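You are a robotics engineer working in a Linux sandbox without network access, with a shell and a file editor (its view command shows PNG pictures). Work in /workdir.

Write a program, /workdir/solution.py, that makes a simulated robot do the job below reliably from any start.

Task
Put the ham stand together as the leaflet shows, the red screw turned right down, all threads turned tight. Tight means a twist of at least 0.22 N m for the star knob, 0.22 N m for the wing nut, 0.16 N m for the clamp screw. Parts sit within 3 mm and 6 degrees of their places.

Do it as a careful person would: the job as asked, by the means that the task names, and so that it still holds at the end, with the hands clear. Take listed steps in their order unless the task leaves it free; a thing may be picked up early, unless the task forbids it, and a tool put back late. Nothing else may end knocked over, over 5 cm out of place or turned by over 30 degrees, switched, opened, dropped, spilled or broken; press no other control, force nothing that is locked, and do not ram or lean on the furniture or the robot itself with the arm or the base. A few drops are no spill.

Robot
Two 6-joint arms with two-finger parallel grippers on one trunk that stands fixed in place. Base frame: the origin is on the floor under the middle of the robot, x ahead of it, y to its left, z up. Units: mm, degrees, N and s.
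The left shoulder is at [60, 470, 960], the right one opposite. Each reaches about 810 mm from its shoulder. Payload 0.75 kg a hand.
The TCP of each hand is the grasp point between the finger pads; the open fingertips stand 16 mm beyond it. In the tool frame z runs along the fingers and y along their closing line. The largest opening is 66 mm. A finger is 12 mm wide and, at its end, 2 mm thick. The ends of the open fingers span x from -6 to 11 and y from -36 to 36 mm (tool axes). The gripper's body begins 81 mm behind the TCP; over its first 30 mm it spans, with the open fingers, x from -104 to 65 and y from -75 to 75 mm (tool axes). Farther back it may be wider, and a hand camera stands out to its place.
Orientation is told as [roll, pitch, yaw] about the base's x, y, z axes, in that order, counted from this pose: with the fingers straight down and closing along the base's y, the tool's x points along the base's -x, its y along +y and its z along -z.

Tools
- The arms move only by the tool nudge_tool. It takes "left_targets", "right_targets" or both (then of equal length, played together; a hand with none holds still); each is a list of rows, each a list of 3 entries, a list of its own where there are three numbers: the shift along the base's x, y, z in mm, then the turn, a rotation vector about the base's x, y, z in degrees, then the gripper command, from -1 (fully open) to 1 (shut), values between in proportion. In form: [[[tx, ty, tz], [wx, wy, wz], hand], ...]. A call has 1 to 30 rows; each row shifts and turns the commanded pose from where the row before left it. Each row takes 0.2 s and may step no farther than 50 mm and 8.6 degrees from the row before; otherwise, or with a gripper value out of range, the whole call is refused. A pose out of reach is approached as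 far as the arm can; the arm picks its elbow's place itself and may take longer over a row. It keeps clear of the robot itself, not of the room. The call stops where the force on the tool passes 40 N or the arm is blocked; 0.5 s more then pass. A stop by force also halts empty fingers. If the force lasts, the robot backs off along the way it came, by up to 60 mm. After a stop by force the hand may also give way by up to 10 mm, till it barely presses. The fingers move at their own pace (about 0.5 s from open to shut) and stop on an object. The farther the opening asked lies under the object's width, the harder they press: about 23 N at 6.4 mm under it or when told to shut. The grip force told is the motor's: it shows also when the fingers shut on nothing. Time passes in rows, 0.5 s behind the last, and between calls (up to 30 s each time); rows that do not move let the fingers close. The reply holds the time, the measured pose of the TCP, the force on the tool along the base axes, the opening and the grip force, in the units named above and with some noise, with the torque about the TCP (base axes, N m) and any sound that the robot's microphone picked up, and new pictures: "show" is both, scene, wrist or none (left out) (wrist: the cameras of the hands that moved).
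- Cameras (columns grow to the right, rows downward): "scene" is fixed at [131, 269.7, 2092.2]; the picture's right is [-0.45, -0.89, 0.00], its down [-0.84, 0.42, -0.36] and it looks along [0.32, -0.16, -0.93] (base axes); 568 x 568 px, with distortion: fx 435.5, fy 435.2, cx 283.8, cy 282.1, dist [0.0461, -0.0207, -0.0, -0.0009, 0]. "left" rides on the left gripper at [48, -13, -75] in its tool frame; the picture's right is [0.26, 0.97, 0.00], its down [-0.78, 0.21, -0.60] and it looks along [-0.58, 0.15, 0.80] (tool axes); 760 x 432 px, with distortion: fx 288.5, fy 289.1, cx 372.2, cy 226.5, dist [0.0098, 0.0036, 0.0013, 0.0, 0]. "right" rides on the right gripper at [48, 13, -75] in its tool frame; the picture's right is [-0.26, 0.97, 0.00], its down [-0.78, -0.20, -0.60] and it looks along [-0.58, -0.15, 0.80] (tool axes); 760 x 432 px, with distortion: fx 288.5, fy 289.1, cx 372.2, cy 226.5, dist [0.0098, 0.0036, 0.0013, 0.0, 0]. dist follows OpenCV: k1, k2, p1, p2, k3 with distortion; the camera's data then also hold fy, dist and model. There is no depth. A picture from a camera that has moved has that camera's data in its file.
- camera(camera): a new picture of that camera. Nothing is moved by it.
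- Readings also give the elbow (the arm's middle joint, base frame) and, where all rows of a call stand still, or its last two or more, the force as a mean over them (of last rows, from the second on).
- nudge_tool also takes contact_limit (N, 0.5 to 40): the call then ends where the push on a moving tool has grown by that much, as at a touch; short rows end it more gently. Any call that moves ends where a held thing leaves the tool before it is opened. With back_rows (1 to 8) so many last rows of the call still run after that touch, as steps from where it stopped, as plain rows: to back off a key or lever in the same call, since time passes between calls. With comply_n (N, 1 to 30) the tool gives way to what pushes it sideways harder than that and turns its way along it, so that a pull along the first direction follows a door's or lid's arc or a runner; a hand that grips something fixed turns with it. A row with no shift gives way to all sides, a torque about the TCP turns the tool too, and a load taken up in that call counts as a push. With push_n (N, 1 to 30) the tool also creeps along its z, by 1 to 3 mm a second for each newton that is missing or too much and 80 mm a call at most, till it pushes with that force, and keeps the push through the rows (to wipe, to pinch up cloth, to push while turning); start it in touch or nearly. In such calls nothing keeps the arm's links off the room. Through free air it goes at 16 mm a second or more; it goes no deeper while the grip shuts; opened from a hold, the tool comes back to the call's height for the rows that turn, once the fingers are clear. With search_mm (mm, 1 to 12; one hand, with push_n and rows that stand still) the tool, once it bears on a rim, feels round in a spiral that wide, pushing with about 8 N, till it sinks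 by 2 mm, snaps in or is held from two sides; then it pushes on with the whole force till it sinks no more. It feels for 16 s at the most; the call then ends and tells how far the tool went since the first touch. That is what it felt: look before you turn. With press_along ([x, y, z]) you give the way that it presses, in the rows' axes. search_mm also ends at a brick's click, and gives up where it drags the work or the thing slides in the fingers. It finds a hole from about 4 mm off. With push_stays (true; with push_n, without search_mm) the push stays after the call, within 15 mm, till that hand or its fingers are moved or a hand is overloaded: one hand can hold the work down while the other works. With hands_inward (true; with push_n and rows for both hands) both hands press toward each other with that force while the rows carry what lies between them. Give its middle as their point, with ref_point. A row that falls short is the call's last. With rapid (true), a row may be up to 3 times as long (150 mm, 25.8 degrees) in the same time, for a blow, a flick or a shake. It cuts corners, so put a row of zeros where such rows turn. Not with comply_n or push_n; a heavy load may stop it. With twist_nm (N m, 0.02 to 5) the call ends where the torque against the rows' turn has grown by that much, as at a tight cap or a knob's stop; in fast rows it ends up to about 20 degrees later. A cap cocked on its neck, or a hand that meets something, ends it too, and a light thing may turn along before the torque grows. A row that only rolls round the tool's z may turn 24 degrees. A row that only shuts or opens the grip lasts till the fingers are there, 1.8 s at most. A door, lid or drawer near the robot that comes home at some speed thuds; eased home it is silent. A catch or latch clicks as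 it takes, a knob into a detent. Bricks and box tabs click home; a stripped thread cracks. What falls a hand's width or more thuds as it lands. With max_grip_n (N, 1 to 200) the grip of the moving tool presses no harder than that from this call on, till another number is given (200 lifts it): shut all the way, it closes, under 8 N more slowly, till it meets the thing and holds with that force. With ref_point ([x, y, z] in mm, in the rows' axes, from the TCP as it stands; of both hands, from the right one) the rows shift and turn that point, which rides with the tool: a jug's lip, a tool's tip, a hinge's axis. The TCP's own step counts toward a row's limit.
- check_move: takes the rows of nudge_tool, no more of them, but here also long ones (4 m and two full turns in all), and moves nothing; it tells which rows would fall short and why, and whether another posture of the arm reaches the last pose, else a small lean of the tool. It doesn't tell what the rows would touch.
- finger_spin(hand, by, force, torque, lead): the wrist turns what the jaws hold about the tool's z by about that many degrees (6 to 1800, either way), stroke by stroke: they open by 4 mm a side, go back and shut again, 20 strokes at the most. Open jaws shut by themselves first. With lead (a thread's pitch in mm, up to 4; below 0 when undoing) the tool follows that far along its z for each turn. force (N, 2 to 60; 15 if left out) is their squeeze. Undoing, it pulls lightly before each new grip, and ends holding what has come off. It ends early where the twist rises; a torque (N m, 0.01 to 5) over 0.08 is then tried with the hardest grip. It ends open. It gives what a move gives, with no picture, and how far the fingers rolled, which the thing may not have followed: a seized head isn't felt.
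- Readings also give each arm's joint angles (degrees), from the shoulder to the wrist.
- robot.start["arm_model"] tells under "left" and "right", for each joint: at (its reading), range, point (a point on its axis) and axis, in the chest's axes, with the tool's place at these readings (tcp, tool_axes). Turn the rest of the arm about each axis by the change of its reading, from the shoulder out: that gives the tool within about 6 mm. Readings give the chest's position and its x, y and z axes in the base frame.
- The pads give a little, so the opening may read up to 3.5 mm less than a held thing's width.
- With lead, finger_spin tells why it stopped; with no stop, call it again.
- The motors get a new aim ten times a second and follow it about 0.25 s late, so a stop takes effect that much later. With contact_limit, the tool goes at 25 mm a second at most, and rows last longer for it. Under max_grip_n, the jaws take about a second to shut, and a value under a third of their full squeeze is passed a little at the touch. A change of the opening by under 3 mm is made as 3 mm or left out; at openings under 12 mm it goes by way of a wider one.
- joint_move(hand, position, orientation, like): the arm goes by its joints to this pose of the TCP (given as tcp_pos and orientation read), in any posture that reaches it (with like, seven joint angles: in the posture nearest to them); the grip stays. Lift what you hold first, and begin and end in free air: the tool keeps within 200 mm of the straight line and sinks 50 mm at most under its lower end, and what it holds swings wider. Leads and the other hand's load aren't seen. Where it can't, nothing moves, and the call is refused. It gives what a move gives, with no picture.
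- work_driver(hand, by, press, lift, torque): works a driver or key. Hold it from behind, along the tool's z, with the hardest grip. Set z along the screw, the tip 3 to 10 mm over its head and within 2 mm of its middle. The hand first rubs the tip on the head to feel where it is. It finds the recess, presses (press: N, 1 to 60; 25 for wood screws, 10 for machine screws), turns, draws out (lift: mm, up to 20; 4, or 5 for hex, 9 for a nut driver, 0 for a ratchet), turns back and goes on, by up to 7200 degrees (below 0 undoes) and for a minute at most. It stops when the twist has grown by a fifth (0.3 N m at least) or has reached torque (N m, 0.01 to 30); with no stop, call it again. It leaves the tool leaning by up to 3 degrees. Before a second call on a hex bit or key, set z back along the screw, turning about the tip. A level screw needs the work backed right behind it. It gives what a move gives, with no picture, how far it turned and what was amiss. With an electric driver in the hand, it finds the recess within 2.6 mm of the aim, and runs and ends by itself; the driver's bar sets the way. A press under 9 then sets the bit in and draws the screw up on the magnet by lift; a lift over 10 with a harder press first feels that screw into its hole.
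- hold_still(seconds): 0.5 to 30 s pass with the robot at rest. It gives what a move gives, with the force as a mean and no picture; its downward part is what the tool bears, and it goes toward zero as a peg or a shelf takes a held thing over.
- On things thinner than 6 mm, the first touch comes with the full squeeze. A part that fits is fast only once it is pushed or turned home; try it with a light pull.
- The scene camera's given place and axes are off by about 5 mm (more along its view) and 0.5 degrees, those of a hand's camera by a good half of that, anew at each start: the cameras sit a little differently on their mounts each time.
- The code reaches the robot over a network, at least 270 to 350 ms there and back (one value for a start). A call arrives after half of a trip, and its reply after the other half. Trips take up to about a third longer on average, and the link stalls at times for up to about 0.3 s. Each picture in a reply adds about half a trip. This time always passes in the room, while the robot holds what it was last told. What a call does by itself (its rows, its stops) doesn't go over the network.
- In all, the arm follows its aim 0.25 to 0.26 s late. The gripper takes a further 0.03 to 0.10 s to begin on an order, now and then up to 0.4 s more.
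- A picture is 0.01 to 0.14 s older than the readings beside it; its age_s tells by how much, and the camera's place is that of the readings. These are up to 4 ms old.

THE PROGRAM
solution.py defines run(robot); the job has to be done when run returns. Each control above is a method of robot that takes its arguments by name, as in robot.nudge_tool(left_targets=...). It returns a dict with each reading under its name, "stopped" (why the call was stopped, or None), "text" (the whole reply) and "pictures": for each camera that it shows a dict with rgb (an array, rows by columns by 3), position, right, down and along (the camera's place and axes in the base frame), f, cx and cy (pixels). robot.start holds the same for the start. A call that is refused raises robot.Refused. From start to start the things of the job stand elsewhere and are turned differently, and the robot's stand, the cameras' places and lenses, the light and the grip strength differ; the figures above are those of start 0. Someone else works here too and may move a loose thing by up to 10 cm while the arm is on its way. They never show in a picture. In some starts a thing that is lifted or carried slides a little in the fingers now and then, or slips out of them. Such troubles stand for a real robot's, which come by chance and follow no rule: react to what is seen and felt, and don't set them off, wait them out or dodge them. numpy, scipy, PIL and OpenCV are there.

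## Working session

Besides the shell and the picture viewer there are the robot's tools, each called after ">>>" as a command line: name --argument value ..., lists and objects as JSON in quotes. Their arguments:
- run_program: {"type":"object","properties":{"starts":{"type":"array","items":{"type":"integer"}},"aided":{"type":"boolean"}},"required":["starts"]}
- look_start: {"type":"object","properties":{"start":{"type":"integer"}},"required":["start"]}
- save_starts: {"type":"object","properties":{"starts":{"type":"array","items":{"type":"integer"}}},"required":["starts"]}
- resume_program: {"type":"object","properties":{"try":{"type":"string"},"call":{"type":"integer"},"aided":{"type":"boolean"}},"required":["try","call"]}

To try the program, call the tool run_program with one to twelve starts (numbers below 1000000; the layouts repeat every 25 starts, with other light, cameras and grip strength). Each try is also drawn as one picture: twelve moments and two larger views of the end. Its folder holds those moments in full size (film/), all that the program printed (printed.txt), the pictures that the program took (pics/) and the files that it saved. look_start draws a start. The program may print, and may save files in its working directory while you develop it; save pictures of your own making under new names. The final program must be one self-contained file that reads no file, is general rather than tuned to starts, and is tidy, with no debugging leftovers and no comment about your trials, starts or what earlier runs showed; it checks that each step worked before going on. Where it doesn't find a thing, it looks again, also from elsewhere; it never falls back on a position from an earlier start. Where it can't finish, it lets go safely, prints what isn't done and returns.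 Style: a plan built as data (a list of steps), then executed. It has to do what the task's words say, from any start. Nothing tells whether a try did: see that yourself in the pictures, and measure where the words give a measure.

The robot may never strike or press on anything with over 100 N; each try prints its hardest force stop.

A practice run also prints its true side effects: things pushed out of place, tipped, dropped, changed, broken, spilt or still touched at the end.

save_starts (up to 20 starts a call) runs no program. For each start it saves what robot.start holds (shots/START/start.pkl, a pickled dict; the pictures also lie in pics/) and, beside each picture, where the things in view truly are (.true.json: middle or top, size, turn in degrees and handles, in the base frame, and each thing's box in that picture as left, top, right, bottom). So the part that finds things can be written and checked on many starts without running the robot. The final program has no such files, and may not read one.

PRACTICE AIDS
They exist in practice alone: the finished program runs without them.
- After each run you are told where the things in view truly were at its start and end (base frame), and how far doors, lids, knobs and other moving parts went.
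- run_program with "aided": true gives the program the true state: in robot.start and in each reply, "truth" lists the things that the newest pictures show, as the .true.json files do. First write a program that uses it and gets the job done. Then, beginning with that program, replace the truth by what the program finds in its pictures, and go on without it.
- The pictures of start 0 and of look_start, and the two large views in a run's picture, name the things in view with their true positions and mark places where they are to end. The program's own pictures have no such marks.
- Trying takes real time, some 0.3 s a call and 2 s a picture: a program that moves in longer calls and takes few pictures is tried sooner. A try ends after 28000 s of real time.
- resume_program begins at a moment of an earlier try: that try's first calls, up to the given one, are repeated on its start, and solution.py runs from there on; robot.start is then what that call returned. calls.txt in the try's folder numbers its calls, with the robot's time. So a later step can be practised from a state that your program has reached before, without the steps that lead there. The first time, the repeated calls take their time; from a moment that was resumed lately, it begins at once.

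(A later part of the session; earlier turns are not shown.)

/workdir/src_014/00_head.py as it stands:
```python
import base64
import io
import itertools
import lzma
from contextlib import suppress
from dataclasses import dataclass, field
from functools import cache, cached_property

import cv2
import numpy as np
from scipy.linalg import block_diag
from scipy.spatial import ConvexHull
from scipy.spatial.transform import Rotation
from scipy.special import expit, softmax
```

```bash
cd /workdir && cat src/80_job.py
```

```text
# ---------------------------------------------------------------------------------------------
# A part in the hand.
# ---------------------------------------------------------------------------------------------
PADS = np.array([(PAD_MIDDLE, side * 12, FINGERTIP - 7) for side in (-1, 1)])
SIGHT_AXES = turn(-28 * EY)         # in the tool's frame: across the camera's sight of the pads, between them, along it
SPIRAL = np.array([0.17 * a * np.array([np.cos(a), np.sin(a), 0]) for a in 3.3 * np.sqrt(np.arange(1, 49))])
CIRCLE = np.array([(np.cos(a), np.sin(a), 0) for a in np.radians(range(0, 360, 60))])


@dataclass
class Held:
    part: Part
    arm: Arm
    pinch: Pinch
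    holds: list             # the ways in which it may be held: the tool in the part's frame
    misses: list = field(default_factory=list)      # the holds under which it has failed to go into its seat

    def __post_init__(self):
        self.hold, self.opening = self.holds[0], self.arm.opening

    @property
    def pose(self):
        return self.arm.tool @ inverse(self.hold)

    @property
    def load(self):
        return apply(inverse(self.hold), self.part.shape.skin)

    @property
    def has_width(self):
        """Whether the fingers stand as far apart as the pinch should leave them."""
        return max(self.pinch.width - 6.5, 0.7) < self.arm.opening < self.pinch.width + 5.5

    @property
    def has_shifted(self):
        """Whether the fingers have felt a change since the last look."""
        return abs(self.arm.opening - self.opening) > 1.5

    @property
    def can_be_seated(self):
        lines = twins(self.part.kind)[:, :3, :3] @ unit(np.array(self.pinch.line, float))
        square = abs(lines @ self.hold[:3, 1]).max() > np.cos(np.radians(20 if self.part.shape.symmetry == 6 else 10))
        return square and self.has_width and len(self.misses) < 3

    def slid(self, first, second):
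        """How much sliding and pivoting lies between two holds, in mm."""
        motion = inverse(first) @ second
        return norm(apply(motion, PADS.mean(0)) - PADS.mean(0)) + norm(turn_vector(motion)) / 3

    def check(self):
        """Fits the part between the fingers; a slide is believed only if the picture clearly speaks for it."""
        arm, part, kind = self.arm, self.part, self.part.kind
        if self.has_shifted:
            arm.grip(0)
        view, tool, part.pose = arm.look(self.pinch.width), arm.tool, self.pose
        doubt = 0.3 if self.has_shifted else 1

        def fitted(hold, spread, reaches, sharp=True):
            return refine({kind: part.shape}, tool @ inverse(hold), [view], spread, reaches, axes=tool[:3, :3] @ SIGHT_AXES, sharp=sharp)

        def best_of(holds):
            fits = [fitted(hold, (0.7, 0.3, 0.3, 0.7, 1.2, 0.7), (1.8, 1.2, 0.9)) for hold in holds]
            judge(kind, fits, [view], (), part.centre)
            worths = [0.7 * fit.share + 0.3 * fit.overlap - 0.08 * sum(self.slid(hold, miss) < 2.5 for miss in self.misses)
                      - doubt * min(0.1 * (slid > 0.1) + 0.007 * slid + 0.02 * age
                                    for age, slid in enumerate(self.slid(hold, old) for old in self.holds))
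                      for fit, hold in zip(fits, holds)]
            return max(zip(worths, fits, holds), key=lambda option: option[0])

        worth, fit, hold = best_of(self.holds)
        if worth < 0.8:
            down = unit(-tool[2, :3] * (1, 0, 1))
            slides = [self.hold @ pose(-shift) for shift in (0 * down, 4 * EX, -4 * EX, 5 * down, 11 * down, 19 * down, -8 * down, -20 * down)]
            slides += [self.hold @ about(PADS.mean(0), side * degrees * EY) for degrees in (8, 18, 32, 55) for side in (-1, 1)]
            slides = [inverse(fitted(slide, (4, 0.5, 2, 1.5, 8, 1.5), reaches, sharp).pose) @ tool
                      for slide in slides for reaches, sharp in (((4, 2.5, 1.5), True), ((8, 5, 3, 2), False))]
            worth, fit, hold = best_of(self.holds + slides)
        if arm.opening < 0.7 and (self.pinch.width > 4 or fit.score < GOOD_FIT):
            raise Lost('the part has slipped out of the fingers')
        self.holds = [hold] + [other for other in self.holds if other is not hold]
        part.pose, self.hold, self.opening = fit.pose, inverse(fit.pose) @ tool, arm.opening
        return view

    def enter(self, step, seat):
        """Feels the part onto its post or into its hole; tells whether it went in."""
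        arm, shape, entry = self.arm, self.part.shape, shifted(seat, step.depth * EZ)
        underside = shape.high[2] * (seat[2, 2] < 0)
        noses = apply(inverse(self.hold), [(x, 0, underside) for x in {-step.spread, step.spread}])
        over, goals = shifted(entry, 3.5 * EZ) @ self.hold, apply(entry @ self.hold, noses)
        needed = min(3.5, 0.6 * (step.lead_in or step.depth))

        def sunk():
            return np.min(goals[:, 2] - apply(arm.tool, noses)[:, 2])

        def rub(offsets):
            arm.follow([pressed + arm.fix(touch, noses, goals + offset, LEVEL) - touch for offset in offsets], free=False)

        arm.slide(over, 6)
        if arm.trim(over, noses, LEVEL, 0.45) > 5 or sunk() < -12:
            return False
        pressed = arm.solve(shifted(arm.tool, -(7 - sunk()) * EZ))
        arm.follow(np.linspace(arm.joints, pressed, 7)[1:], free=False)
        touch = arm.joints
        for offsets in np.split(np.vstack([np.zeros((4, 3)), SPIRAL]), 13):
            if sunk() < needed:
                rub(offsets)
        if step.shallow:
            pressed = arm.solve(shifted(arm.place(pressed), -3 * EZ))
            rub([*3 * CIRCLE, *3 * CIRCLE, np.zeros(3)])
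        return sunk() >= needed

    def lower(self, drop):
        """Wiggles the part that has just gone in down to where it is let go; tells whether it got there."""
        arm, start, top, goal, stalls = self.arm, self.arm.tool, self.pose[2, 3], drop.pose[2, 3] + drop.fall, 0
        while self.pose[2, 3] > goal + 3 and stalls < 4 and not self.has_shifted:
            heights = np.linspace(self.pose[2, 3], max(self.pose[2, 3] - 11, goal - 2), 7)
            path = arm.solve(np.array([shifted(start, (height - top) * EZ) for height in heights]))
            arm.follow([*(arm.nudged(joints, PADS, (1.5 + stalls) * way) for joints, way in zip(path[1:], CIRCLE)), path[-1]], free=False)
            stalls = (stalls + 1) * (self.pose[2, 3] > heights[2])
        if not drop.fall and self.pose[2, 3] < goal + 5:
            arm.slide(shifted(start, (goal - 3 - top) * EZ), 4, free=False)
        self.check()
        return self.pose[2, 3] < goal + 5

    def start_thread(self, room):
        """Gives a threaded part its first turn, in the hold that it came in."""
        arm, opening = self.arm, self.pinch.opening
        tools = np.array([about(self.pose[:3, 3], -degrees * EZ) @ arm.tool for degrees in range(0, 121, 6)])
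        free = np.cumprod(room.risk(arm, tools, opening) + room.risk(arm, backed(tools, 35), opening) < 16)
        if free.sum() > 1:
            arm.follow(arm.solve(shifted(tools[free > 0], -2.5 * EZ)), free=False)

    def touch_down(self, drop):
        tool = shifted(drop.pose, drop.fall * EZ) @ self.hold
        self.arm.slide(shifted(tool, 5 * EZ), 8)
        self.arm.slide(shifted(tool, -3.5 * EZ * (drop.fall == 0)), 3, free=False)


# ---------------------------------------------------------------------------------------------
# Turning a threaded part tight.
# ---------------------------------------------------------------------------------------------
PITCH = 1.25
GRIPS = {'nut': (8, 4, 26), 'knob': (21.5, 8.5, 45), 'screw': (40.5, 7, 35)}    # the grip's height, its depth and the jaws' opening
SWING, GENTLE_SWING = 7.5, 1.25     # degrees a row
TWIST_MARGIN = 1.25
ROLL_FRICTION = 0.09                # N m


def crossings(costs, swerves, longest):
    """The cheapest ways of growing length along a ring of rows, with these costs for a change of column: their costs and cells."""
    totals = [costs]
    for _ in range(longest):
        totals.append(costs + np.roll((totals[-1][:, None] + swerves).min(-1), 1, 0))
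        cells = [np.unravel_index(totals[-1].argmin(), costs.shape)]
        for total in totals[-2::-1]:
            row, column = cells[-1]
            cells.append((row - 1, (total[row - 1] + swerves[column]).argmin()))
        yield totals[-1].min(), np.transpose(cells)


class Thread:
    """A part on its thread. A leaning hand swings round the axis in strokes: clockwise shut, and back open."""
    leans = box(range(-60, 61, 4), (0,), (0,))[:, :2]   # how the hand may tilt about the jaws' line, and how that line may slant
    weights = LEVEL     # how much it matters to begin a stroke in the right place
    lift = 0            # how far the hand draws back between strokes
    give = 0            # how far the fingertips may be held up by what lies under the part
    first = 0           # where on its swing the hand begins the next stroke
    slack = 30          # how far the hand may swing before a tight part stops it

    def __init__(self, bench, step):
        self.bench, self.step, self.part, self.seat = bench, step, step.part, bench.seat(step)
        self.height, self.yaw = self.part.pose[2, 3] - self.seat[2, 3], heading(self.part.pose[:3, 0])
        self.opening, self.arm, self.holds = GRIPS[step.kind][2], None, None
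        self.lowest, self.at = 0, 0

    def placed(self, height, bearing=0):
        return pose(self.seat[:3, 3] + height * EZ, turn(bearing * EZ))

    @property
    def tools(self):
        return self.placed(self.height) @ self.holds

    def holds_at(self, bearings, leans):
        """The tool's poses in the part's frame."""
        (height, depth, _), rotations = GRIPS[self.part.kind], hinge(2, bearings) @ hinge(0, leans[..., 1]) @ aim(0, leans[..., 0])
        holds = np.tile(np.eye(4), rotations.shape[:-2] + (1, 1))
        holds[..., :3, :3], holds[..., :3, 3] = rotations, height * EZ + rotations @ (-PAD_MIDDLE, 0, depth - FINGERTIP)
        return holds

    def span_cost(self, span):
        return 600 / span + (55 / span) ** 6 if span <= 180 else np.inf

    def options(self):
        """Ways to swing round the part till it is as low as planned: their cost, the arm and the holds."""
        room, holds = self.bench.room(self.part), self.holds_at(np.arange(0, 360, SWING)[:, None], self.leans)
        low, high = (self.placed(up + self.give) @ holds.reshape(-1, 4, 4) for up in (self.lowest, self.height))
        changes = abs(self.leans[:, None] - self.leans)
        swerves = np.where(changes.max(-1) > 5, np.inf, changes.sum(-1) / 40)
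        for arm in self.bench.arms:
            risks = room.risk_along(arm, [low, high, backed(high, max(self.lift, 25))], self.opening).reshape(holds.shape[:2])
            for cost, (rows, columns) in crossings((risks / 6) ** 2 + np.sum((self.leans / (150, 22)) ** 2, -1), swerves, 26):
                leans = cv2.blur(self.leans[columns], (1, 3), borderType=cv2.BORDER_REPLICATE)
                yield cost + self.span_cost(SWING * (len(rows) - 1)), arm, self.holds_at(SWING * rows, leans)

    def plan(self):
        """Chooses how to turn it: all the way down, or only part of the way if that leaves more room."""
        for self.lowest in [0] + [height for height in (4, 8, 12) if height < self.height - 2 and not self.lift]:
            cost, self.arm, self.holds = min(self.options(), key=lambda option: option[0])
            if cost < 9:
                return
        if cost == np.inf:
            raise Trouble('there is no room to turn it')

    def watch(self):
        """Fits how far the part has turned and sunk."""
        part, view, blockers = self.part, self.arm.look(), self.bench.blockers(self.part.centre, self.part)
        fits = [refine({part.kind: part.shape}, part.pose @ spun(EZ, yaw), [view], (0.4, 0.4, 2, 0.3, 0.3, 15), (4, 2, 1.2, 0.8), blockers)
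                for yaw in np.arange(0, 360 / part.shape.symmetry, 30)]
        judge(part.kind, fits, [view], blockers)
        fit = max(fits, key=lambda fit: fit.score + 0.03 * (fit is fits[0]))
        if presence(part.kind, fit.pose, view, blockers) < 0.25:
            raise Trouble('it is not to be seen on its thread')
        if fit.score > GOOD_FIT:
            self.height, self.yaw = max((self.height + fit.pose[2, 3] - self.seat[2, 3]) / 2, 0), heading(fit.pose[:3, 0])
            part.pose = self.placed(self.height, self.yaw)

    def swing_back(self, is_down):
        """Opens the hand and takes it to where the next stroke begins."""
        way = np.linspace(self.at, self.first, abs(self.first - self.at) + 1).astype(int)
        rising = [backed(self.tools[self.at], back) for back in range(11, self.lift * is_down, 11)]
        self.arm.width, self.at = self.opening, self.first
        self.arm.follow(self.arm.solve(np.array([*rising, *backed(self.tools[way], self.lift)])), wait=True)

    def close_in(self):
        """Brings the open fingers round the part; tells whether they got there."""
        return self.arm.trim(self.tools[self.at], PADS, self.weights, 1.1) < 4

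    @property
    def turned(self):
        """How far the hand has swung since the stroke began."""
        return 90 + wrap(heading(self.tools[self.at, :3, 1]) - heading(self.arm.tool[:3, 1]) - 90)

    def resists(self, path):
        """Goes along a path with shut fingers; tells whether the part has stood the whole twist."""
        arm = self.arm
        arm.width = 0
        try:
            arm.follow(path, free=False, wait=True, twist_nm=TWIST_MARGIN * self.step.twist)
        except Stopped as stop:
            if stop.is_twist or stop.is_slip:
                return stop.is_twist
            raise
        return -arm.torque @ arm.tool[:3, 2] > self.step.twist + ROLL_FRICTION

    def stroke(self):
        """One swing; as the hand recoils from a sudden stop, it comes up to it once more, slowly. Tells whether the stop was firm."""
        tools = self.tools[self.at:]
        path = self.arm.solve(shifted(tools, -np.outer(np.minimum(np.arange(len(tools)) * SWING * PITCH / 360, self.height), EZ)))
        fine = np.linspace(path[:-1], path[1:], round(SWING / GENTLE_SWING), endpoint=False, axis=1).reshape(-1, 6)
        return self.resists(path[1:]) and self.resists(fine[np.clip(round(self.turned / GENTLE_SWING), 0, len(fine) - 1):][:25])

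    def work(self):
        """Strokes as far down as planned; tells whether the part has stood the twist twice running, hardly turning between."""
        stood = tight = False
        for count in range(1, int(2.5 * 360 * (self.height + 3) / PITCH / SWING / len(self.holds)) + 6):
            is_in = self.close_in()
            if is_in:
                before, stood, turned = stood, self.stroke(), self.turned
                tight = before and stood and turned < self.slack
                self.yaw, self.height = self.yaw - turned, max(self.height - PITCH * turned / 360, 0)
                self.part.pose = self.placed(self.height, self.yaw)
                self.at = int(np.clip(self.at + round(turned / SWING), 0, len(self.holds) - 1))
            self.swing_back(True)
            if tight or self.height < self.lowest:
                return tight
            if count % 4 == 0 or stood or not is_in:
                self.watch()
        raise Trouble('it does not come tight')

    def tighten(self):
        tight = False
        while not tight:
            self.plan()
            self.at = self.first
            start = backed(self.tools[self.at], self.lift)
            self.bench.go(self.arm, self.arm.solve(backed(start, max(25 - self.lift, 0))), self.bench.room(), opening=self.opening)
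            try:
                self.arm.slide(start, 8)
                tight = self.work()
            finally:
                self.bench.withdraw(self.arm, self.opening, max(25 - self.lift, 0))


class WingNut(Thread):
    """The fingers pinch the hub between the wings, slip on against them when it gets hard, and pass over them on the way back."""
    leans = box(range(-45, 46, 5), range(-25, 26, 5), (0,))[:, :2]
    weights = np.diag([1, 1, 0.6])
    lift = 34
    give = 4
    slack = 100

    def span_cost(self, span):
        """Only a swing of over half a turn meets the wings however they stand."""
        return 0 if span > 190 else 8 + (190 - span) / 8 if span > 100 else np.inf

    @property
    def first(self):
        leads = (heading(self.holds[:, :3, 1].T) - self.yaw) % 180
        return np.argmax((leads > 50) & (leads < np.clip(242 - SWING * len(leads), 112, 132)))

    def close_in(self):
        if self.at != self.first:
            self.swing_back(False)
        self.arm.slide(self.tools[self.at], 8, free=False)
        if self.arm.tool[2, 3] > self.tools[self.at, 2, 3] + 11:
            return False
        self.arm.anchor()
        return super().close_in()


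# ---------------------------------------------------------------------------------------------
# Carrying out a step.
# ---------------------------------------------------------------------------------------------
class Job(Bench):
    held = None

    def do(self, step):
        """Works until the step is seen to be done, going on from whatever state a mishap leaves."""
        self.shunned, self.looked_after, views, knocks, tight = [], [], [], 0, False
        for _ in range(20):
            try:
                views = views or self.study_seat(step)
                if step.part not in self.parts:
                    step.part = self.next_part(step)
                if not step.part.seated:
                    planner, tight = Planner(self.arms, self.room(step.part), step, self.seat(step)), False
                    self.held = self.held or self.take(step.part, planner)
                    self.deliver(planner, views)
                if step.part.seated and self.confirm(step):
                    if not step.twist or tight and step.part.pose[2, 3] < self.seat(step)[2, 3] + 2:
                        return
                    (WingNut if step.kind == 'nut' else Thread)(self, step).tighten()
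                    tight = True
            except Trouble as trouble:
                print(f'{step.name}: {trouble}')
                knocks += isinstance(trouble, Stopped) and not trouble.is_slip
                if knocks > 2:
                    raise GiveUp('the arm keeps running into something') from trouble
                if isinstance(trouble, Lost):
                    self.give_up_on(step)
                if isinstance(trouble, Stopped) and not self.held:
                    views = []
        raise GiveUp('too many tries')

    def give_up_on(self, step):
        """Deals with a part that has gone astray: it may have dropped into its seat, or lie anywhere near."""
        part, dropped, self.held = step.part, self.held, None
        if dropped and norm((part.centre - apply(self.seat(step), part.shape.middle))[:2]) < 12:
            part.seated, part.pose = True, shifted(self.seat(step), (step.depth - step.lead_in) * bool(step.twist) * EZ)
        else:
            self.forget(part)

    def host(self, step):
        return next((other for other in PLAN if other.kind == step.host), None)

    def seat(self, step):
        host = self.host(step)
        return nearest_twin(host.kind, host.part.pose, host.seat) @ inverse(host.seat) @ step.seat if host else self.board @ step.seat

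    def study_seat(self, step):
        """Two close views of the post or hole that a part goes to."""
        views = self.looks_at(apply(self.seat(step), step.depth * EZ), (110, 140, 180), 2)
        self.fit_seat(step, views)
        return views

    def fit_seat(self, step, views):
        """Fits the board, and the part that has the step's hole; if the mat has slid, the world's frame goes with it."""
        place, host = step.seat[:3, 3], self.host(step)
        near, far = (refine(STAND, np.eye(4), views, (spread, spread, 0.3, 0.05, 0.05, spread / 4), reaches, self.blockers(place))
                     for spread, reaches in ((1.5, (3, 2, 1.2, 1.2)), (6, (12, 8, 5, 3, 2, 1.2, 1.2))))
        fit = far if far.share > near.share + 0.08 else near
        self.board = fit.pose if fit.share > 0.4 else np.eye(4)
        if norm(apply(self.board, place) - place) > 3:
            for arm in self.arms:
                rebase(arm, [view for view in views if view.arm is arm], inverse(self.board))
            self.board = np.eye(4)
        if host:
            due = self.board @ host.seat
            fit = refine({host.kind: host.part.shape}, due, views, (1, 1, 0.3, 0.2, 0.2, 1), (3, 2, 1.2, 1.2), self.blockers(place, host.part))
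            host.part.pose = fit.pose if fit.share > 0.4 and displacement(host.kind, due, fit.pose) < 4 else due

    def next_part(self, step):
        """The loose part of the step's kind that is in its seat already, or else the easiest to build in."""
        if self.missing(step.kind):
            self.search(step.kind)
        loose = [part for part in self.parts if part.kind == step.kind and not part.seated]
        for part in loose:
            if step.accepts(inverse(self.seat(step)) @ part.pose):
                part.seated = True
                return part
        if len(loose) > 1:
            loose.sort(key=lambda part: Planner(self.arms, self.room(part), step, self.seat(step)).pick(part.pose).cost)
        if not loose:
            raise GiveUp('the part is nowhere to be seen')
        return loose[0]

    def approach(self, part, planner):
        """Brings an open hand before a part and looks until the pick is sure."""
        views = []
        for _ in range(6):
            pick, planned = planner.pick(part.pose), part.pose
            if pick.cost == np.inf:
                self.locate(part, self.looks_at(part.centre, (120, 160, 210), 3))
                raise Trouble('there is no way to take hold of the part')
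            arm, before = pick.arm, backed(pick.tool, 40)
            views = [view for view in views if view.arm is arm]
            if not views:
                views = self.looks_at(part.centre, (120, 160, 210), 1, arm, [(before @ arm.mount)[:3, 3]])
                self.locate(part, views)
            if displacement(part.kind, planned, part.pose) < 7:
                with self.shunning(pick.tool):
                    self.go(arm, arm.solve(before), self.room(), opening=pick.opening)
                views.append(arm.look())
                self.locate(part, views)
                self.catch_up(part, views)
                motion = part.pose @ inverse(planned)
                pick.tool, pick.pose = motion @ pick.tool, motion @ pick.pose
                if displacement(part.kind, planned, part.pose) < 7 and pick_risk(planner.room, arm, pick.tool[None], pick.opening) < np.inf:
                    return pick
                self.shunned.append(pick.tool)
        raise Trouble('the views of the part do not agree')

    @contextmanager
    def shunning(self, tool):
        """Keeps later plans away from a tool pose if there is trouble with it now."""
        try:
            yield
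        except Trouble:
            self.shunned.append(tool)
            raise

    def take(self, part, planner):
        pick = self.approach(part, planner)
        arm, pinch = pick.arm, pick.grasp.pinch
        with self.shunning(pick.tool):
            try:
                for back, pace in ((14, 12), (-0.5, 5)):
                    arm.slide(backed(pick.tool, back), pace)
                    miss = arm.trim(backed(pick.tool, back), PADS, pick.tool[:3, :3] * (1, 1, 0.35 if back < 0 else 0.1), 0.6)
                if miss > 3:
                    raise Trouble('the hand is held up')
                arm.grip(0)
                as_it_lay, line = inverse(pick.pose) @ arm.tool, unit(np.array(pinch.line, float))
                squared_up = about(pinch.point, swing(as_it_lay[:3, 1], line * np.sign(line @ as_it_lay[:3, 1]))) @ as_it_lay
                holds = [shifted(hold, hold[:3, 1] * (hold[:3, 1] @ (pinch.point - hold[:3, 3]))) for hold in (squared_up, as_it_lay)]
                held = Held(part, arm, pinch, holds)
                if not held.has_width:
                    raise Trouble('the fingers have missed their hold')
            except Trouble:
                self.withdraw(arm, pick.opening)
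                raise
        self.held = held
        in_seat = norm((part.centre - planner.seat[:3, 3])[:2]) < 6
        arm.slide(shifted(arm.tool, max(30, in_seat * (planner.step.entry + 15 - part.pose[2, 3])) * EZ), 8)
        held.check()
        return held

    def withdraw(self, arm, opening, distance=35):
        arm.relax()
        arm.grip(opening)
        arm.anchor()
        arm.slide(backed(arm.tool, distance), 8)

    def let_go(self, placement, seated=False):
        held, self.held = self.held, None
        held.part.pose, held.part.seated = placement, seated
        self.withdraw(held.arm, held.pinch.opening)

    def deliver(self, planner, views):
        """Takes the held part to its seat, or to a place for a new hold."""
        held, step, arm = self.held, planner.step, self.held.arm
        if held.has_shifted:
            held.check()
        for _ in range(8):
            drop, planned = planner.drop(arm, held.hold, held.pinch, held.can_be_seated), held.hold
            if drop.cost == np.inf:
                raise GiveUp('there is no place to bring the part to')
            hover = shifted(drop.pose, (step.depth * drop.is_seat + HOVER) * EZ) @ held.hold
            with self.shunning(hover):
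                self.go(arm, arm.solve(hover), planner.room, held.load)
            view = held.check()
            if displacement(step.kind, inverse(planned), inverse(held.hold)) > 4:
                continue
            if not drop.is_seat:
                self.shunned.append(drop.pose @ held.hold)
                held.touch_down(drop)
                return self.let_go(drop.rest)
            self.fit_seat(step, views + [view])
            drop.pose = self.seat(step) @ inverse(planner.seat) @ drop.pose
            if self.insert(step, drop, planner.room):
                return self.let_go(held.pose if step.twist else self.seat(step), seated=True)
            held.misses.append(held.holds[0])
            arm.relax()
            arm.slide(shifted(arm.tool, max(hover[2, 3] - arm.tool[2, 3], 20) * EZ), 8)
            held.check()
        raise Trouble('the part keeps shifting in the fingers')

    def insert(self, step, drop, room):
        """Puts the held part onto its post or into its hole; tells whether it may be let go."""
        held = self.held
        try:
            if not held.enter(step, drop.pose):
                return False
            if not step.twist:
                return held.lower(drop)
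            held.check()
            if held.pose[2, 3] > drop.pose[2, 3] + step.depth - 0.4 * step.lead_in:
                return False
            held.start_thread(room)
            return True
        except Stopped:
            held.check()
            return False

    def confirm(self, step):
        """Tells whether the step's part is seen in its seat, or on its thread; if not, it counts as loose again."""
        part, views, expected = step.part, [], inverse(self.seat(step)) @ step.part.pose
        spread, yaws = ((1, 1, 3, 2, 2, 20), range(0, 360 // part.shape.symmetry, 30)) if step.twist else ((1.5, 1.5, 2, 3, 3, 2), [0])
        for enough in (GOOD_FIT + 0.1, GOOD_FIT - 0.2):
            views += self.looks_at(part.centre, (120, 150, 190), 2, unlike=[view.pose[:3, 3] for view in views])
            self.fit_seat(step, views)
            seat, blockers = self.seat(step), self.blockers(part.centre, part)
            fits = [refine({part.kind: part.shape}, seat @ expected @ spun(EZ, yaw), views, spread, (5, 3, 2, 1.2, 1.2), blockers) for yaw in yaws]
            fit = judge(part.kind, fits, views, blockers)[0]
            if fit.score > enough and step.accepts(inverse(seat) @ fit.pose):
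                part.pose = fit.pose
                break
        else:
            part.seated = False
            self.locate(part, views)
        part.seated = step.accepts(inverse(seat) @ part.pose)
        if part.seated:
            part.pose = pose(seat[:3, 3] * (1, 1, 0) + part.pose[2, 3] * EZ, turn(heading(part.pose[:3, 0]) * EZ)) if step.twist else seat
        return part.seated

    def stand_down(self):
        """Puts down what is still held and takes the hands away."""
        with suppress(Trouble):
            if self.held:
                held, room = self.held, self.room(self.held.part)
                step = next(step for step in PLAN if step.part is held.part)
                drop = Planner(self.arms, room, step, self.seat(step)).drop(held.arm, held.hold, held.pinch, False)
                self.go(held.arm, held.arm.solve(shifted(drop.pose, HOVER * EZ) @ held.hold), room, held.load)
                held.touch_down(drop)
                self.let_go(drop.rest)
        if self.held:
            self.let_go(self.held.pose)
        self.park()
```

```bash
cd /workdir && cat src/00_head.py src/10_geometry.py src/20_shapes.py src/30_arm.py
```

```text
import base64
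import io
import itertools
import lzma
from contextlib import contextmanager, suppress
from dataclasses import dataclass, field
from functools import cache, cached_property

import cv2
import numpy as np
from scipy.linalg import block_diag
from scipy.spatial import ConvexHull
from scipy.spatial.transform import Rotation
from scipy.special import expit, softmax

# ---------------------------------------------------------------------------------------------
# Geometry. Poses are 4 x 4 matrices; lengths are mm. The world frame lies on the counter under
# the middle of the stand's board, x across the board away from the robot, y along it, z up.
# ---------------------------------------------------------------------------------------------
EX, EY, EZ = np.eye(3)
norm = np.linalg.norm


def unit(v):
    return v / np.maximum(norm(v, axis=-1, keepdims=True), 1e-12)


def turn(vector):
    """The rotation matrix of a rotation vector in degrees."""
    return cv2.Rodrigues(np.radians(np.asarray(vector, float)))[0]


def turn_vector(rotation):
    return np.degrees(Rotation.from_matrix(rotation[..., :3, :3]).as_rotvec())


def pose(position=(0, 0, 0), rotation=np.eye(3)):
    matrix = np.eye(4)
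    matrix[:3, :3], matrix[:3, 3] = rotation, position
    return matrix


def spun(axis, degrees):
    return pose(rotation=turn(np.asarray(axis, float) * degrees))


def inverse(matrix):
    return pose(-matrix[:3, :3].T @ matrix[:3, 3], matrix[:3, :3].T)


def apply(matrix, points):
    return np.asarray(points, float) @ matrix[:3, :3].T + matrix[:3, 3]


def shifted(matrix, offset):
    moved = matrix.copy()
    moved[..., :3, 3] += offset
    return moved


def backed(tool, distance):
    """A tool drawn back along its fingers."""
    return shifted(tool, -distance * tool[..., :3, 2])


def about(point, vector):
    """The motion that turns the world about a point by a rotation vector."""
    rotation = turn(vector)
    return pose(point - rotation @ point, rotation)


def blend(first, second, share):
    rotation = turn(share * turn_vector(second[:3, :3] @ first[:3, :3].T)) @ first[:3, :3]
    return pose(first[:3, 3] + share * (second[:3, 3] - first[:3, 3]), rotation)


def angle(a, b):
    return np.degrees(np.arccos(np.clip(np.sum(unit(a) * unit(b), axis=-1), -1, 1)))


def swing(a, b):
    """The shortest rotation vector that takes direction a to direction b."""
    axis = np.cross(a, b)
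    if norm(axis) < 1e-9:
        axis = np.cross(a, EX if abs(a[0]) < 0.9 else EY)
    return unit(axis) * angle(a, b)


def heading(direction):
    return np.degrees(np.arctan2(direction[1], direction[0]))


def wrap(degrees, period=360):
    return (degrees + period / 2) % period - period / 2


def box(xs, ys, zs):
    return np.array(list(itertools.product(xs, ys, zs)), float)


def lathe(profile, at=(0, 0), sides=28):
    """A convex body of revolution from (radius, height) pairs."""
    a = np.arange(sides) * 2 * np.pi / sides
    grow = 2 / (1 + np.cos(np.pi / sides))
    return np.concatenate([np.c_[at[0] + grow * r * np.cos(a), at[1] + grow * r * np.sin(a), np.full(sides, z)]
                           for r, z in profile])


def plate(outline, half):
    """A convex outline in the x-z plane, extruded to both sides along y."""
    return np.array([(x, y, z) for x, z in outline for y in (-half, half)], float)


def prism(outline, low, high):
    return np.array([(x, y, z) for x, y in outline for z in (low, high)], float)


def rounded(half_x, half_y, radius):
    a = np.radians(np.arange(0, 91, 22.5))
    return [(sx * (half_x - radius + radius * np.cos(t)), sy * (half_y - radius + radius * np.sin(t)))
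            for sx in (-1, 1) for sy in (-1, 1) for t in a]


def copies(piece, count):
    return [apply(spun(EZ, 360 * k / count), piece) for k in range(count)]


def star(tip, valley, low, high):
    """A six-lobed grip."""
    edge = [(0, tip), (6, tip - 0.12 * (tip - valley)), (14, tip - 0.5 * (tip - valley)), (30, valley)]
    lobe = [(r * np.cos(np.radians(a)), s * r * np.sin(np.radians(a))) for a, r in edge for s in (-1, 1)]
    return copies(prism(lobe + [(0, 0)], low, high), 6)


def bore(x, radius, z, up, y=0.0):
    """The mouth of a round hole: its rim and the way it faces."""
    return lathe([(radius, z)], (x, y)), up * EZ


def through(xs, radius, height):
    return [bore(x, radius, z, up) for x in xs for z, up in ((0, -1), (height, 1))]


def planes_of(piece):
    planes = ConvexHull(piece).equations
    return planes[np.unique(planes.round(5), axis=0, return_index=True)[1]]


def edges_of(piece, spacing):
    """Short stretches of a convex piece's edges: the middle, the stretch and the two faces' planes of each."""
    hull, rows = ConvexHull(piece), []
    for face, k in itertools.product(range(len(hull.simplices)), range(3)):
        other = hull.neighbors[face, k]
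        if other > face and hull.equations[face, :3] @ hull.equations[other, :3] < 0.99999:
            rows += [np.r_[row, hull.equations[face], hull.equations[other]]
                     for row in stretches(*piece[np.delete(hull.simplices[face], k)], spacing)]
    return np.array(rows)


def stretches(start, stop, spacing):
    count = int(norm(stop - start) / spacing) + 1
    return [np.r_[start + (stop - start) * (k + 0.5) / count, (stop - start) / count] for k in range(count)]


def skin(pieces, spacing):
    """Points that cover the surfaces of convex pieces, their corners among them."""
    points = [np.vstack(pieces)]
    for piece in pieces:
        for a, b, c in piece[ConvexHull(piece).simplices]:
            steps = int(2 * max(norm(b - a), norm(c - a), norm(c - b)) / spacing) + 1
            u, v = np.mgrid[:steps + 1, :steps + 1].reshape(2, -1) / steps
            points.append((a + np.outer(u, b - a) + np.outer(v, c - a))[u + v < 1.0001])
    points = np.vstack(points)
    return points[np.unique(np.floor(points / spacing), axis=0, return_index=True)[1]]


def carry(poses, points):
    """Points as each of many poses places them."""
    return np.swapaxes(poses[..., :3, :3] @ points.T + poses[..., :3, 3:], -1, -2)


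def cross_matrix(vectors):
    return -np.cross(vectors[..., None, :], np.eye(3))


# ---------------------------------------------------------------------------------------------
# The kit. A part's frame has its origin in the middle of its underside and z up as it is built in.
# ---------------------------------------------------------------------------------------------
@dataclass
class Shape:
    """A union of convex pieces."""
    pieces: list
    mouths: list = field(default_factory=list)
    symmetry: int = 1       # turns about z that leave it the same; 0 for a round thing
    flips: bool = False     # whether it is the same upside down
    hollow: tuple = (0, 0)  # half the size of a cavity that is open at the top

    def __post_init__(self):
        self.corners = np.vstack(self.pieces)
        self.planes = [planes_of(piece) for piece in self.pieces]
        self.low, self.high = self.corners.min(0), self.corners.max(0)
        self.middle = (self.low + self.high) / 2
        self.radius = norm(self.corners - self.middle, axis=1).max()

    @cached_property
    def bulk(self):
        """The middle of its volume."""
        return np.average([piece.mean(0) for piece in self.pieces], axis=0,
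                          weights=[ConvexHull(piece).volume for piece in self.pieces])

    @cached_property
    def skin(self):
        points = skin(self.pieces, 4.0)
        return points[(abs(points[:, :2]) >= self.hollow).any(1) | (points[:, 2] < 2)]

    @cached_property
    def edges(self):
        return np.vstack([edges_of(piece, 1.5 + self.radius / 40) for piece in self.pieces])

    @cached_property
    def rims(self):
        """Short stretches of the mouths' rims: the middle, the stretch, the way out of the hole and the way it faces."""
        rows = [np.r_[row, unit(row[:3] - rim.mean(0)), facing] for rim, facing in self.mouths
                for a, b in zip(rim, np.roll(rim, -1, 0)) for row in stretches(a, b, 2.5)]
        return np.reshape(rows, (-1, 12))

    def hit(self, origin, rays):
        """How far along each ray from one point the shape is met."""
        nearest = np.full(len(rays), np.inf)
        for planes in self.planes:
            slope = rays @ planes[:, :3].T
            reach = -(planes[:, :3] @ origin + planes[:, 3]) / np.where(abs(slope) < 1e-9, 1e-9, slope)
            enter, leave = np.where(slope < -1e-9, reach, 0).max(1), np.where(slope >= -1e-9, reach, np.inf).min(1)
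            nearest = np.where(enter < leave, np.minimum(nearest, enter), nearest)
        return nearest

    def distance(self, points):
        """How far points lie outside the shape (below zero: inside), at least."""
        return np.min([(points @ p[:, :3].T + p[:, 3]).max(-1) for p in self.planes], axis=0)


def square_mouth(half_x, half_y, z, y=0.0):
    return np.array([(1, 1, 0), (-1, 1, 0), (-1, -1, 0), (1, -1, 0)]) * (half_x, half_y, 0) + (0.0, y, z), EZ


WING = [(6, 1), (11.4, 1.7), (18.3, 8.5), (20, 15), (18, 19), (13, 19.6), (7.2, 10)]
PARTS = {
    'ring': Shape([lathe([(19, 0), (19, 10)])], through([0], 4.6, 10), 0, True),
    'column': Shape([lathe([(15, 0), (15, 12), (12, 14.5)]),
                     lathe([(12, 14.5), (13.6, 22), (15, 30), (14.4, 40), (12.9, 52), (12.5, 65)]),
                     lathe([(12.5, 65), (15, 68), (15, 80)])], through([0], 4.6, 80), 0),
    'sleeve': Shape([lathe([(9, 0), (9, 30)])], through([0], 4.6, 30), 0, True),
    'yoke': Shape(copies(plate([(64, 0), (64, 28), (32, 28), (9, 11), (9, 0)], 13), 2)
                  + [box((-9, 9), (-13, 13), (0, 11))], through([-48, 48], 4.8, 28), 2),
    'bar': Shape([box((-64, 64), (-13, 13), (0, 12))],
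                 through([-48, 48], 4.8, 12) + through([0], 4.3, 12), 2, True),
    'knob': Shape([lathe([(9, 0), (9, 16.3)])] + star(17, 13.2, 16.3, 27), [bore(0, 4.3, 0, -1)], 6),
    'screw': Shape([lathe([(3.1, 0), (3.9, 0.8), (3.9, 24.5)]), lathe([(8, 24.5), (8, 32.8)])]
                   + star(15, 11.2, 32.8, 43.1), [], 6),
    'foot': Shape([box((-60, 60), (-22, 22), (0, 8)), box((-12, 12), (-12, 12), (8, 28))],
                  through([-44, 44], 4.8, 8) + [square_mouth(6.5, 6.5, 28)], 2),
    'nut': Shape([lathe([(8, 0), (8, 10)])] + copies(plate(WING, 1.4), 2), through([0], 4.2, 10), 2),
    'cradle': Shape([box((-6, 6), (-6, 6), (0, 30))]
                    + copies(plate([(0, 29), (8, 29), (50, 51.5), (48.3, 55.5), (0, 33)], 19), 2), [], 2),
    'dish': Shape([np.vstack([prism(rounded(55, 28, 7), 4, 18), prism(rounded(52, 25, 6), 0, 0)])], [], 2, hollow=(52.5, 25.5)),
    'pin': Shape([lathe([(5, 0), (6, 1), (6, 59), (5, 60)])], [], 0, True),
}

# The ways a part may be found lying, as the direction in its frame that points up.
UP, DOWN, SIDE = (0, 0, 1), (0, 0, -1), (0, 1, 0)
LIES = {'ring': [UP, SIDE], 'column': [UP, DOWN, SIDE], 'sleeve': [UP, SIDE], 'yoke': [UP, DOWN, SIDE],
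        'bar': [UP, SIDE], 'knob': [UP, DOWN, SIDE], 'screw': [UP, DOWN, SIDE, (1, 1, 0)], 'foot': [UP, DOWN, SIDE, (1, 0, -4)],
        'nut': [UP, DOWN, SIDE, (1, 1.7, 0), (-1, 1.7, 0)], 'cradle': [UP, DOWN, SIDE, (-1.1, 0, 1)],
        'dish': [UP], 'pin': [UP, SIDE]}


def attitudes(kind, ups, step):
    """The distinct rotations, so many degrees apart, in which one of these directions of a part points up."""
    found, symmetry = [], PARTS[kind].symmetry
    for up in unit(np.array(ups, float)):
        period = 360 if abs(up[2]) < 1 else 360 / symmetry if symmetry else step
        found += [turn(yaw * EZ) @ turn(swing(up, EZ)) for yaw in np.arange(0, period, step)]
    return found


MAT_TOP, DECK = 8.0, 33.0
ROD_Y, ROD_X, ROD_TOP = 155.0, 48.0, 205.5
STUD_Y, STUD_X, STUD_TOP = -145.0, 44.0, 53.0
PIN_Y, PIN_X = -62.0, 55.0
RECESS_Y = 34.8
BOARD = Shape([box((-75, 75), (-200, 200), (MAT_TOP, DECK))],
              [bore(x, 6.6, DECK, 1, PIN_Y) for x in (-PIN_X, PIN_X)] + [square_mouth(29, 56, DECK, RECESS_Y)])
RODS, STUDS = ([lathe([(4, DECK), (4, top - 0.8), (3.2, top)], (side * x, y), 20) for side in (-1, 1)]
               for x, y, top in ((ROD_X, ROD_Y, ROD_TOP), (STUD_X, STUD_Y, STUD_TOP)))
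POSTS = Shape(RODS + STUDS)
LEAFLET = Shape([plate([(-96.5, 0), (-95.5, 0), (53, 260), (52, 260)], 210)])     # its printed face
LEAFLET_STAND = plate([(-98, 0), (98, 0), (52, 266)], 212)

# One finger of a shut gripper, and the rest of the hand, in the tool's frame.
FINGER = [np.vstack([box((-2, 8.5), (0, 2), (16,)), box((-24, 21), (5, 27), (-45,))]),
          np.vstack([plate([(15 + 14 * np.cos(a), -53 + 14 * np.sin(a)) for a in np.radians(range(-30, 111, 20))], 10)
                     + (0, 15.5, 0), box((-35, 17), (6, 25), (-74,)), box((-30,), (5, 27), (-45,))])]
HAND_BODY = [box((-30, 22), (-75, 75), (-108, -76)), box((22, 65), (-24, 24), (-108, -73)),
             box((-125, -57), (-21, 21), (-145, -90)), box((-57, 12), (-21, 21), (-140, -108)),
             lathe([(36, -137), (36, -215)], sides=12)]


def fingers(opening):
    return [(piece + (0, opening / 2, 0)) * (1, side, 1) for side in (-1, 1) for piece in FINGER]


# ---------------------------------------------------------------------------------------------
# The arms. Joint angles are degrees, poses here are told from the shoulder.
# ---------------------------------------------------------------------------------------------
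ELBOW_OUT, UPPER_ARM, FOREARM, HAND = 60.0, 300.0, 300.0, 199.8
SHOULDERS = {'left': np.array([60.0, 470.0, 960.0]), 'right': np.array([60.0, -470.0, 960.0])}
JOINT_LOW = np.array([-170, -95, 24, -165, 12, -168.0])
JOINT_HIGH = np.array([170, 67, 160, 165, 123, 168.0])
FINGERS_DOWN = np.diag([-1.0, 1.0, -1.0])
WIDEST = 66.0
COUNTER = 900.0
LEVEL = np.diag([1, 1, 0.12])       # weights under which the height hardly counts


class Trouble(Exception):
    """Something did not come out as it should."""


class Stopped(Trouble):
    """The robot ended a move early."""

    @property
    def is_slip(self):
        return 'left the tool' in str(self)

    @property
    def is_twist(self):
        return 'torque grew' in str(self)


class NoWay(Trouble):
    """Something stands between the arm and its goal."""


class Lost(Trouble):
    """A part is not where it was thought to be."""


class GiveUp(Exception):
    """Further tries are of no use."""


def hinge(axis, degrees):
    """Rotation matrices about the base's y (axis 1) or z (axis 2) for an array of angles."""
    c, s = np.cos(np.radians(degrees)), np.sin(np.radians(degrees))
    i, j = (axis + 1) % 3, (axis + 2) % 3
    matrix = np.zeros(np.shape(degrees) + (3, 3))
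    matrix[..., axis, axis], matrix[..., i, i], matrix[..., j, j] = 1, c, c
    matrix[..., i, j], matrix[..., j, i] = -s, s
    return matrix


def links(joints):
    """The elbow's and the wrist's place and the tool's rotation."""
    q = np.moveaxis(np.asarray(joints, float), -1, 0)
    upper = hinge(2, q[0]) @ hinge(1, q[1])
    fore = upper @ hinge(1, q[2])
    elbow = upper @ np.array([ELBOW_OUT, 0, UPPER_ARM])
    return elbow, elbow + FOREARM * fore[..., 2], fore @ hinge(2, q[3]) @ hinge(1, q[4]) @ hinge(2, q[5])


def forward(joints):
    _, wrist, rotation = links(joints)
    tool = np.zeros(wrist.shape[:-1] + (4, 4))
    tool[..., :3, :3], tool[..., :3, 3], tool[..., 3, 3] = rotation, wrist + HAND * rotation[..., 2], 1
    return tool


def backward(tool):
    """The joint angles for tool poses, elbow up; out of reach, the elbow's angle is below its range."""
    wrist = tool[..., :3, 3] - HAND * tool[..., :3, 2]
    upper, lead = np.hypot(ELBOW_OUT, UPPER_ARM), np.arctan2(ELBOW_OUT, UPPER_ARM)
    bend = np.arccos(np.clip((np.sum(wrist ** 2, -1) - upper ** 2 - FOREARM ** 2) / (2 * upper * FOREARM), -1, 1))
    waist = np.degrees(np.arctan2(wrist[..., 1], wrist[..., 0]))
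    shoulder = np.degrees(np.arctan2(np.hypot(wrist[..., 0], wrist[..., 1]), wrist[..., 2]) - lead
                          - np.arctan2(FOREARM * np.sin(bend), upper + FOREARM * np.cos(bend)))
    elbow = np.degrees(bend + lead)
    w = np.swapaxes(hinge(2, waist) @ hinge(1, shoulder + elbow), -1, -2) @ tool[..., :3, :3]
    hand = np.degrees([np.arctan2(w[..., 1, 2], w[..., 0, 2]), np.arccos(np.clip(w[..., 2, 2], -1, 1)),
                       np.arctan2(w[..., 2, 1], -w[..., 2, 0])])
    return np.stack([waist, shoulder, elbow, *hand], -1)


def leeway(joints):
    """How many degrees the joint that is nearest to the end of its working range has left."""
    return np.minimum(joints - JOINT_LOW, JOINT_HIGH - joints).min(-1)


def strain(joints):
    """How bad postures are: near the end of a joint's range, and stretched out, where the arm is least steady."""
    spare = np.stack([leeway(joints) / 4, (joints[..., 2] - JOINT_LOW[2]) / 12])
    return np.where(spare[0] > 0, 2.5 * np.exp(-abs(spare)).sum(0), np.inf)


def aim(bearing, tilt, roll=0.0):
    """The tool's rotation with the fingers leaning out of the vertical toward a bearing."""
    return hinge(2, bearing) @ hinge(1, -np.asarray(tilt)) @ FINGERS_DOWN @ hinge(2, -np.asarray(roll))


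def droop(joints):
    """How far the soft joints give way to the arm's weight, and the friction that holds each back."""
    elbow, wrist, rotation = links(joints)
    q = np.moveaxis(np.asarray(joints, float), -1, 0)
    hand, fore = wrist + HAND / 2 * rotation[..., 2], (elbow + wrist) / 2
    upper = 0.4 * elbow + 0.7 * fore + 0.9 * hand
    lower = 0.7 * fore + 0.9 * hand - 1.6 * elbow
    outward = hinge(2, q[0])[..., 0]
    shoulder, bend, none = np.sum(upper * outward, -1) / 102, np.sum(lower * outward, -1) / 102, 0 * q[0]
    pitch_axis = (hinge(2, q[0]) @ hinge(1, q[1] + q[2]) @ hinge(2, q[3]))[..., 1]
    load = np.cross(hand - wrist, -EZ) * 0.9 / 102
    sag = [none, 0.16 * shoulder, 0.17 * bend, 0.8 * np.sum(load * unit(wrist - elbow), -1),
           0.3 * np.sum(load * pitch_axis, -1), none]
    friction = [none + 0.28, 0.15 + 0.06 * abs(shoulder), none + 0.45, none + 0.13, none + 0.11, none + 0.22]
    return np.stack(sag, -1), np.stack(friction, -1)


class Arm:
    """One arm: its readings, its calibration and the rows that move it."""

    def __init__(self, robot, side):
        self.robot, self.side = robot, side
        self.read(robot.start)
        self.base = pose(SHOULDERS[side])       # the shoulder in the world
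        self.offsets = np.zeros(6)              # true joint angles less their readings
        self.given_mount = inverse(forward(self.joints)) @ self.camera_pose(robot.start['pictures'][side])
        self.mount = self.given_mount           # the camera in the tool's frame
        self.way = np.zeros(6)                  # the way that each joint has last moved
        self.aimed = self.joints - 0.75 * droop(self.joints)[0]
        self.width = self.opening
        self.hand = 1 if side == 'left' else -1
        self.parked = backward(pose([190, 0, 200], aim(0, 0))) + 60 * self.hand * np.eye(6)[0]

    def read(self, reply):
        side = self.side
        rotation = Rotation.from_euler('xyz', reply[side + '_orientation'], degrees=True).as_matrix()
        self.joints = backward(pose(reply[side + '_tcp_pos'] - SHOULDERS[side], rotation @ FINGERS_DOWN))
        self.opening = reply[side + '_opening']
        self.force, self.torque = np.array(reply[side + '_ft_force']), np.array(reply[side + '_wrist_torque'])

    def camera_pose(self, picture):
        return shifted(picture_pose(picture), -SHOULDERS[self.side])

    def place(self, joints):
        """Where the tool truly is at these readings."""
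        return self.base @ forward(joints + self.offsets)

    def solve(self, tool):
        return backward(inverse(self.base) @ tool) - self.offsets

    @property
    def tool(self):
        return self.place(self.joints)

    def send(self, aims, wait=False, **options):
        """Commands joint angles as rows, after waiting for the fingers if told so."""
        last, grip = forward(self.aimed), float(np.clip(1 - 2 * self.width / WIDEST, -1, 1))
        rows = [[[0, 0, 0], [0, 0, 0], grip]] * wait
        for joints in aims:
            goal = forward(joints)
            shift, spin = goal[:3, 3] - last[:3, 3], turn_vector(goal[:3, :3] @ last[:3, :3].T)
            count = int(max(norm(shift) / 49, norm(spin) / 8.5)) + 1
            rows += [[(shift / count).tolist(), (spin / count).tolist(), grip]] * count
            last, self.aimed = goal, joints
        for first in range(0, len(rows), 30):
            reply = self.robot.nudge_tool(**{self.side + '_targets': rows[first:first + 30]}, **options)
            self.read(reply)
            if reply['stopped']:
                self.way[:] = 0
                self.anchor()
                raise Stopped(reply['stopped'])

    def anchor(self):
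        """In free air: takes the readings as the result of what was last commanded."""
        sag, friction = droop(self.joints)
        self.aimed = self.joints - sag + friction * self.way

    def follow(self, path, free=True, **options):
        """Goes along joint angles, leading each joint by its sag and its friction."""
        path, reached, ways = np.asarray(path), self.joints.copy(), []
        for joints in path:
            moves = abs(joints - reached) > 0.08
            self.way[moves], reached[moves] = np.sign(joints - reached)[moves], joints[moves]
            ways.append(self.way.copy())
        sag, friction = droop(path)
        self.send(path - sag + friction * ways, **options)
        if free:
            self.anchor()

    def travel(self, stops):
        """Goes by the joints through some postures, easing off at the end."""
        path = [self.joints]
        for stop in stops:
            start = path[-1]
            count = int(max(norm((forward(stop) - forward(start))[:3, 3]) / 40, norm(stop - start) / 11)) + 1
            path += [start + (stop - start) * k / count for k in range(1, count + 1)]
        ending = [path[-2] + (path[-1] - path[-2]) * share for share in (0.6, 0.9, 1.0)]
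        self.follow(path[1:-1] + ending)

    def slide(self, goal, pace=12.0, **options):
        """Moves the tool straight to a pose, so many mm a row."""
        start = self.tool
        spin = norm(turn_vector(goal[:3, :3] @ start[:3, :3].T))
        count = int(max(norm(goal[:3, 3] - start[:3, 3]) / pace, spin / 6)) + 1
        shares = np.r_[np.arange(1, count), count - 0.3, count] / count
        self.follow(self.solve(np.array([blend(start, goal, share) for share in shares])), **options)

    def fix(self, joints, points, goals, weights, first=3):
        """Joint angles, changed from the wrist or the elbow on, that bring some points of the tool nearest to their goals."""
        movable = np.eye(6)[first:]
        placed = carry(self.place(joints + np.r_[np.zeros((1, 6)), 0.1 * movable]), points) @ weights
        slope = (placed[1:] - placed[0]).reshape(len(movable), -1) / 0.1
        step = np.linalg.solve(slope @ slope.T + 0.1 * np.eye(len(movable)), slope @ (goals @ weights - placed[0]).ravel())
        return joints + step @ movable

    def nudged(self, joints, points, offset):
        """Joint angles in which the wrist has taken some points of the tool aside."""
        return self.fix(joints, points, apply(self.place(joints), points) + offset, LEVEL)

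    def trim(self, goal, points, weights, tolerance):
        """Makes up for what friction has left undone, with the finest joints that can; tells what is left."""
        goals, resisted = apply(goal, points), np.zeros(3)

        def miss(joints):
            return norm((apply(self.place(joints), points) - goals) @ weights, axis=1).max()

        for coarse in (True, True, True, True, False, False, False):
            wrist, elbow = (self.fix(self.joints, points, goals, weights, first) for first in (3, 2))
            fine = [joints for joints in (wrist, elbow) if miss(joints) < tolerance and abs(joints - self.joints).max() < 3]
            if miss(self.joints) > tolerance and (coarse or miss(self.joints) > miss(wrist) + tolerance / 2):
                self.follow([(*fine, self.solve(goal))[0] if coarse else wrist])
                resisted += np.mean(goals - apply(self.tool, points), axis=0) * (coarse and not fine)
            if norm(resisted) > 13:
                break
        return miss(self.joints)

    def relax(self):
        """Takes the push off what the hand touches."""
        self.way[:] = 0
        self.follow([self.joints], free=False)

    def grip(self, width):
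        self.width = width
        self.send([], wait=True)

    def look(self, held_width=0.0):
        """A view from the hand; a held thing spreads the fingers a little more than they read."""
        picture = self.robot.camera(camera=self.side)['pictures'][self.side]
        joints = backward(self.camera_pose(picture) @ inverse(self.given_mount))
        return View(picture, self, joints, np.clip(held_width - 0.5, self.opening, self.opening + 4))
```

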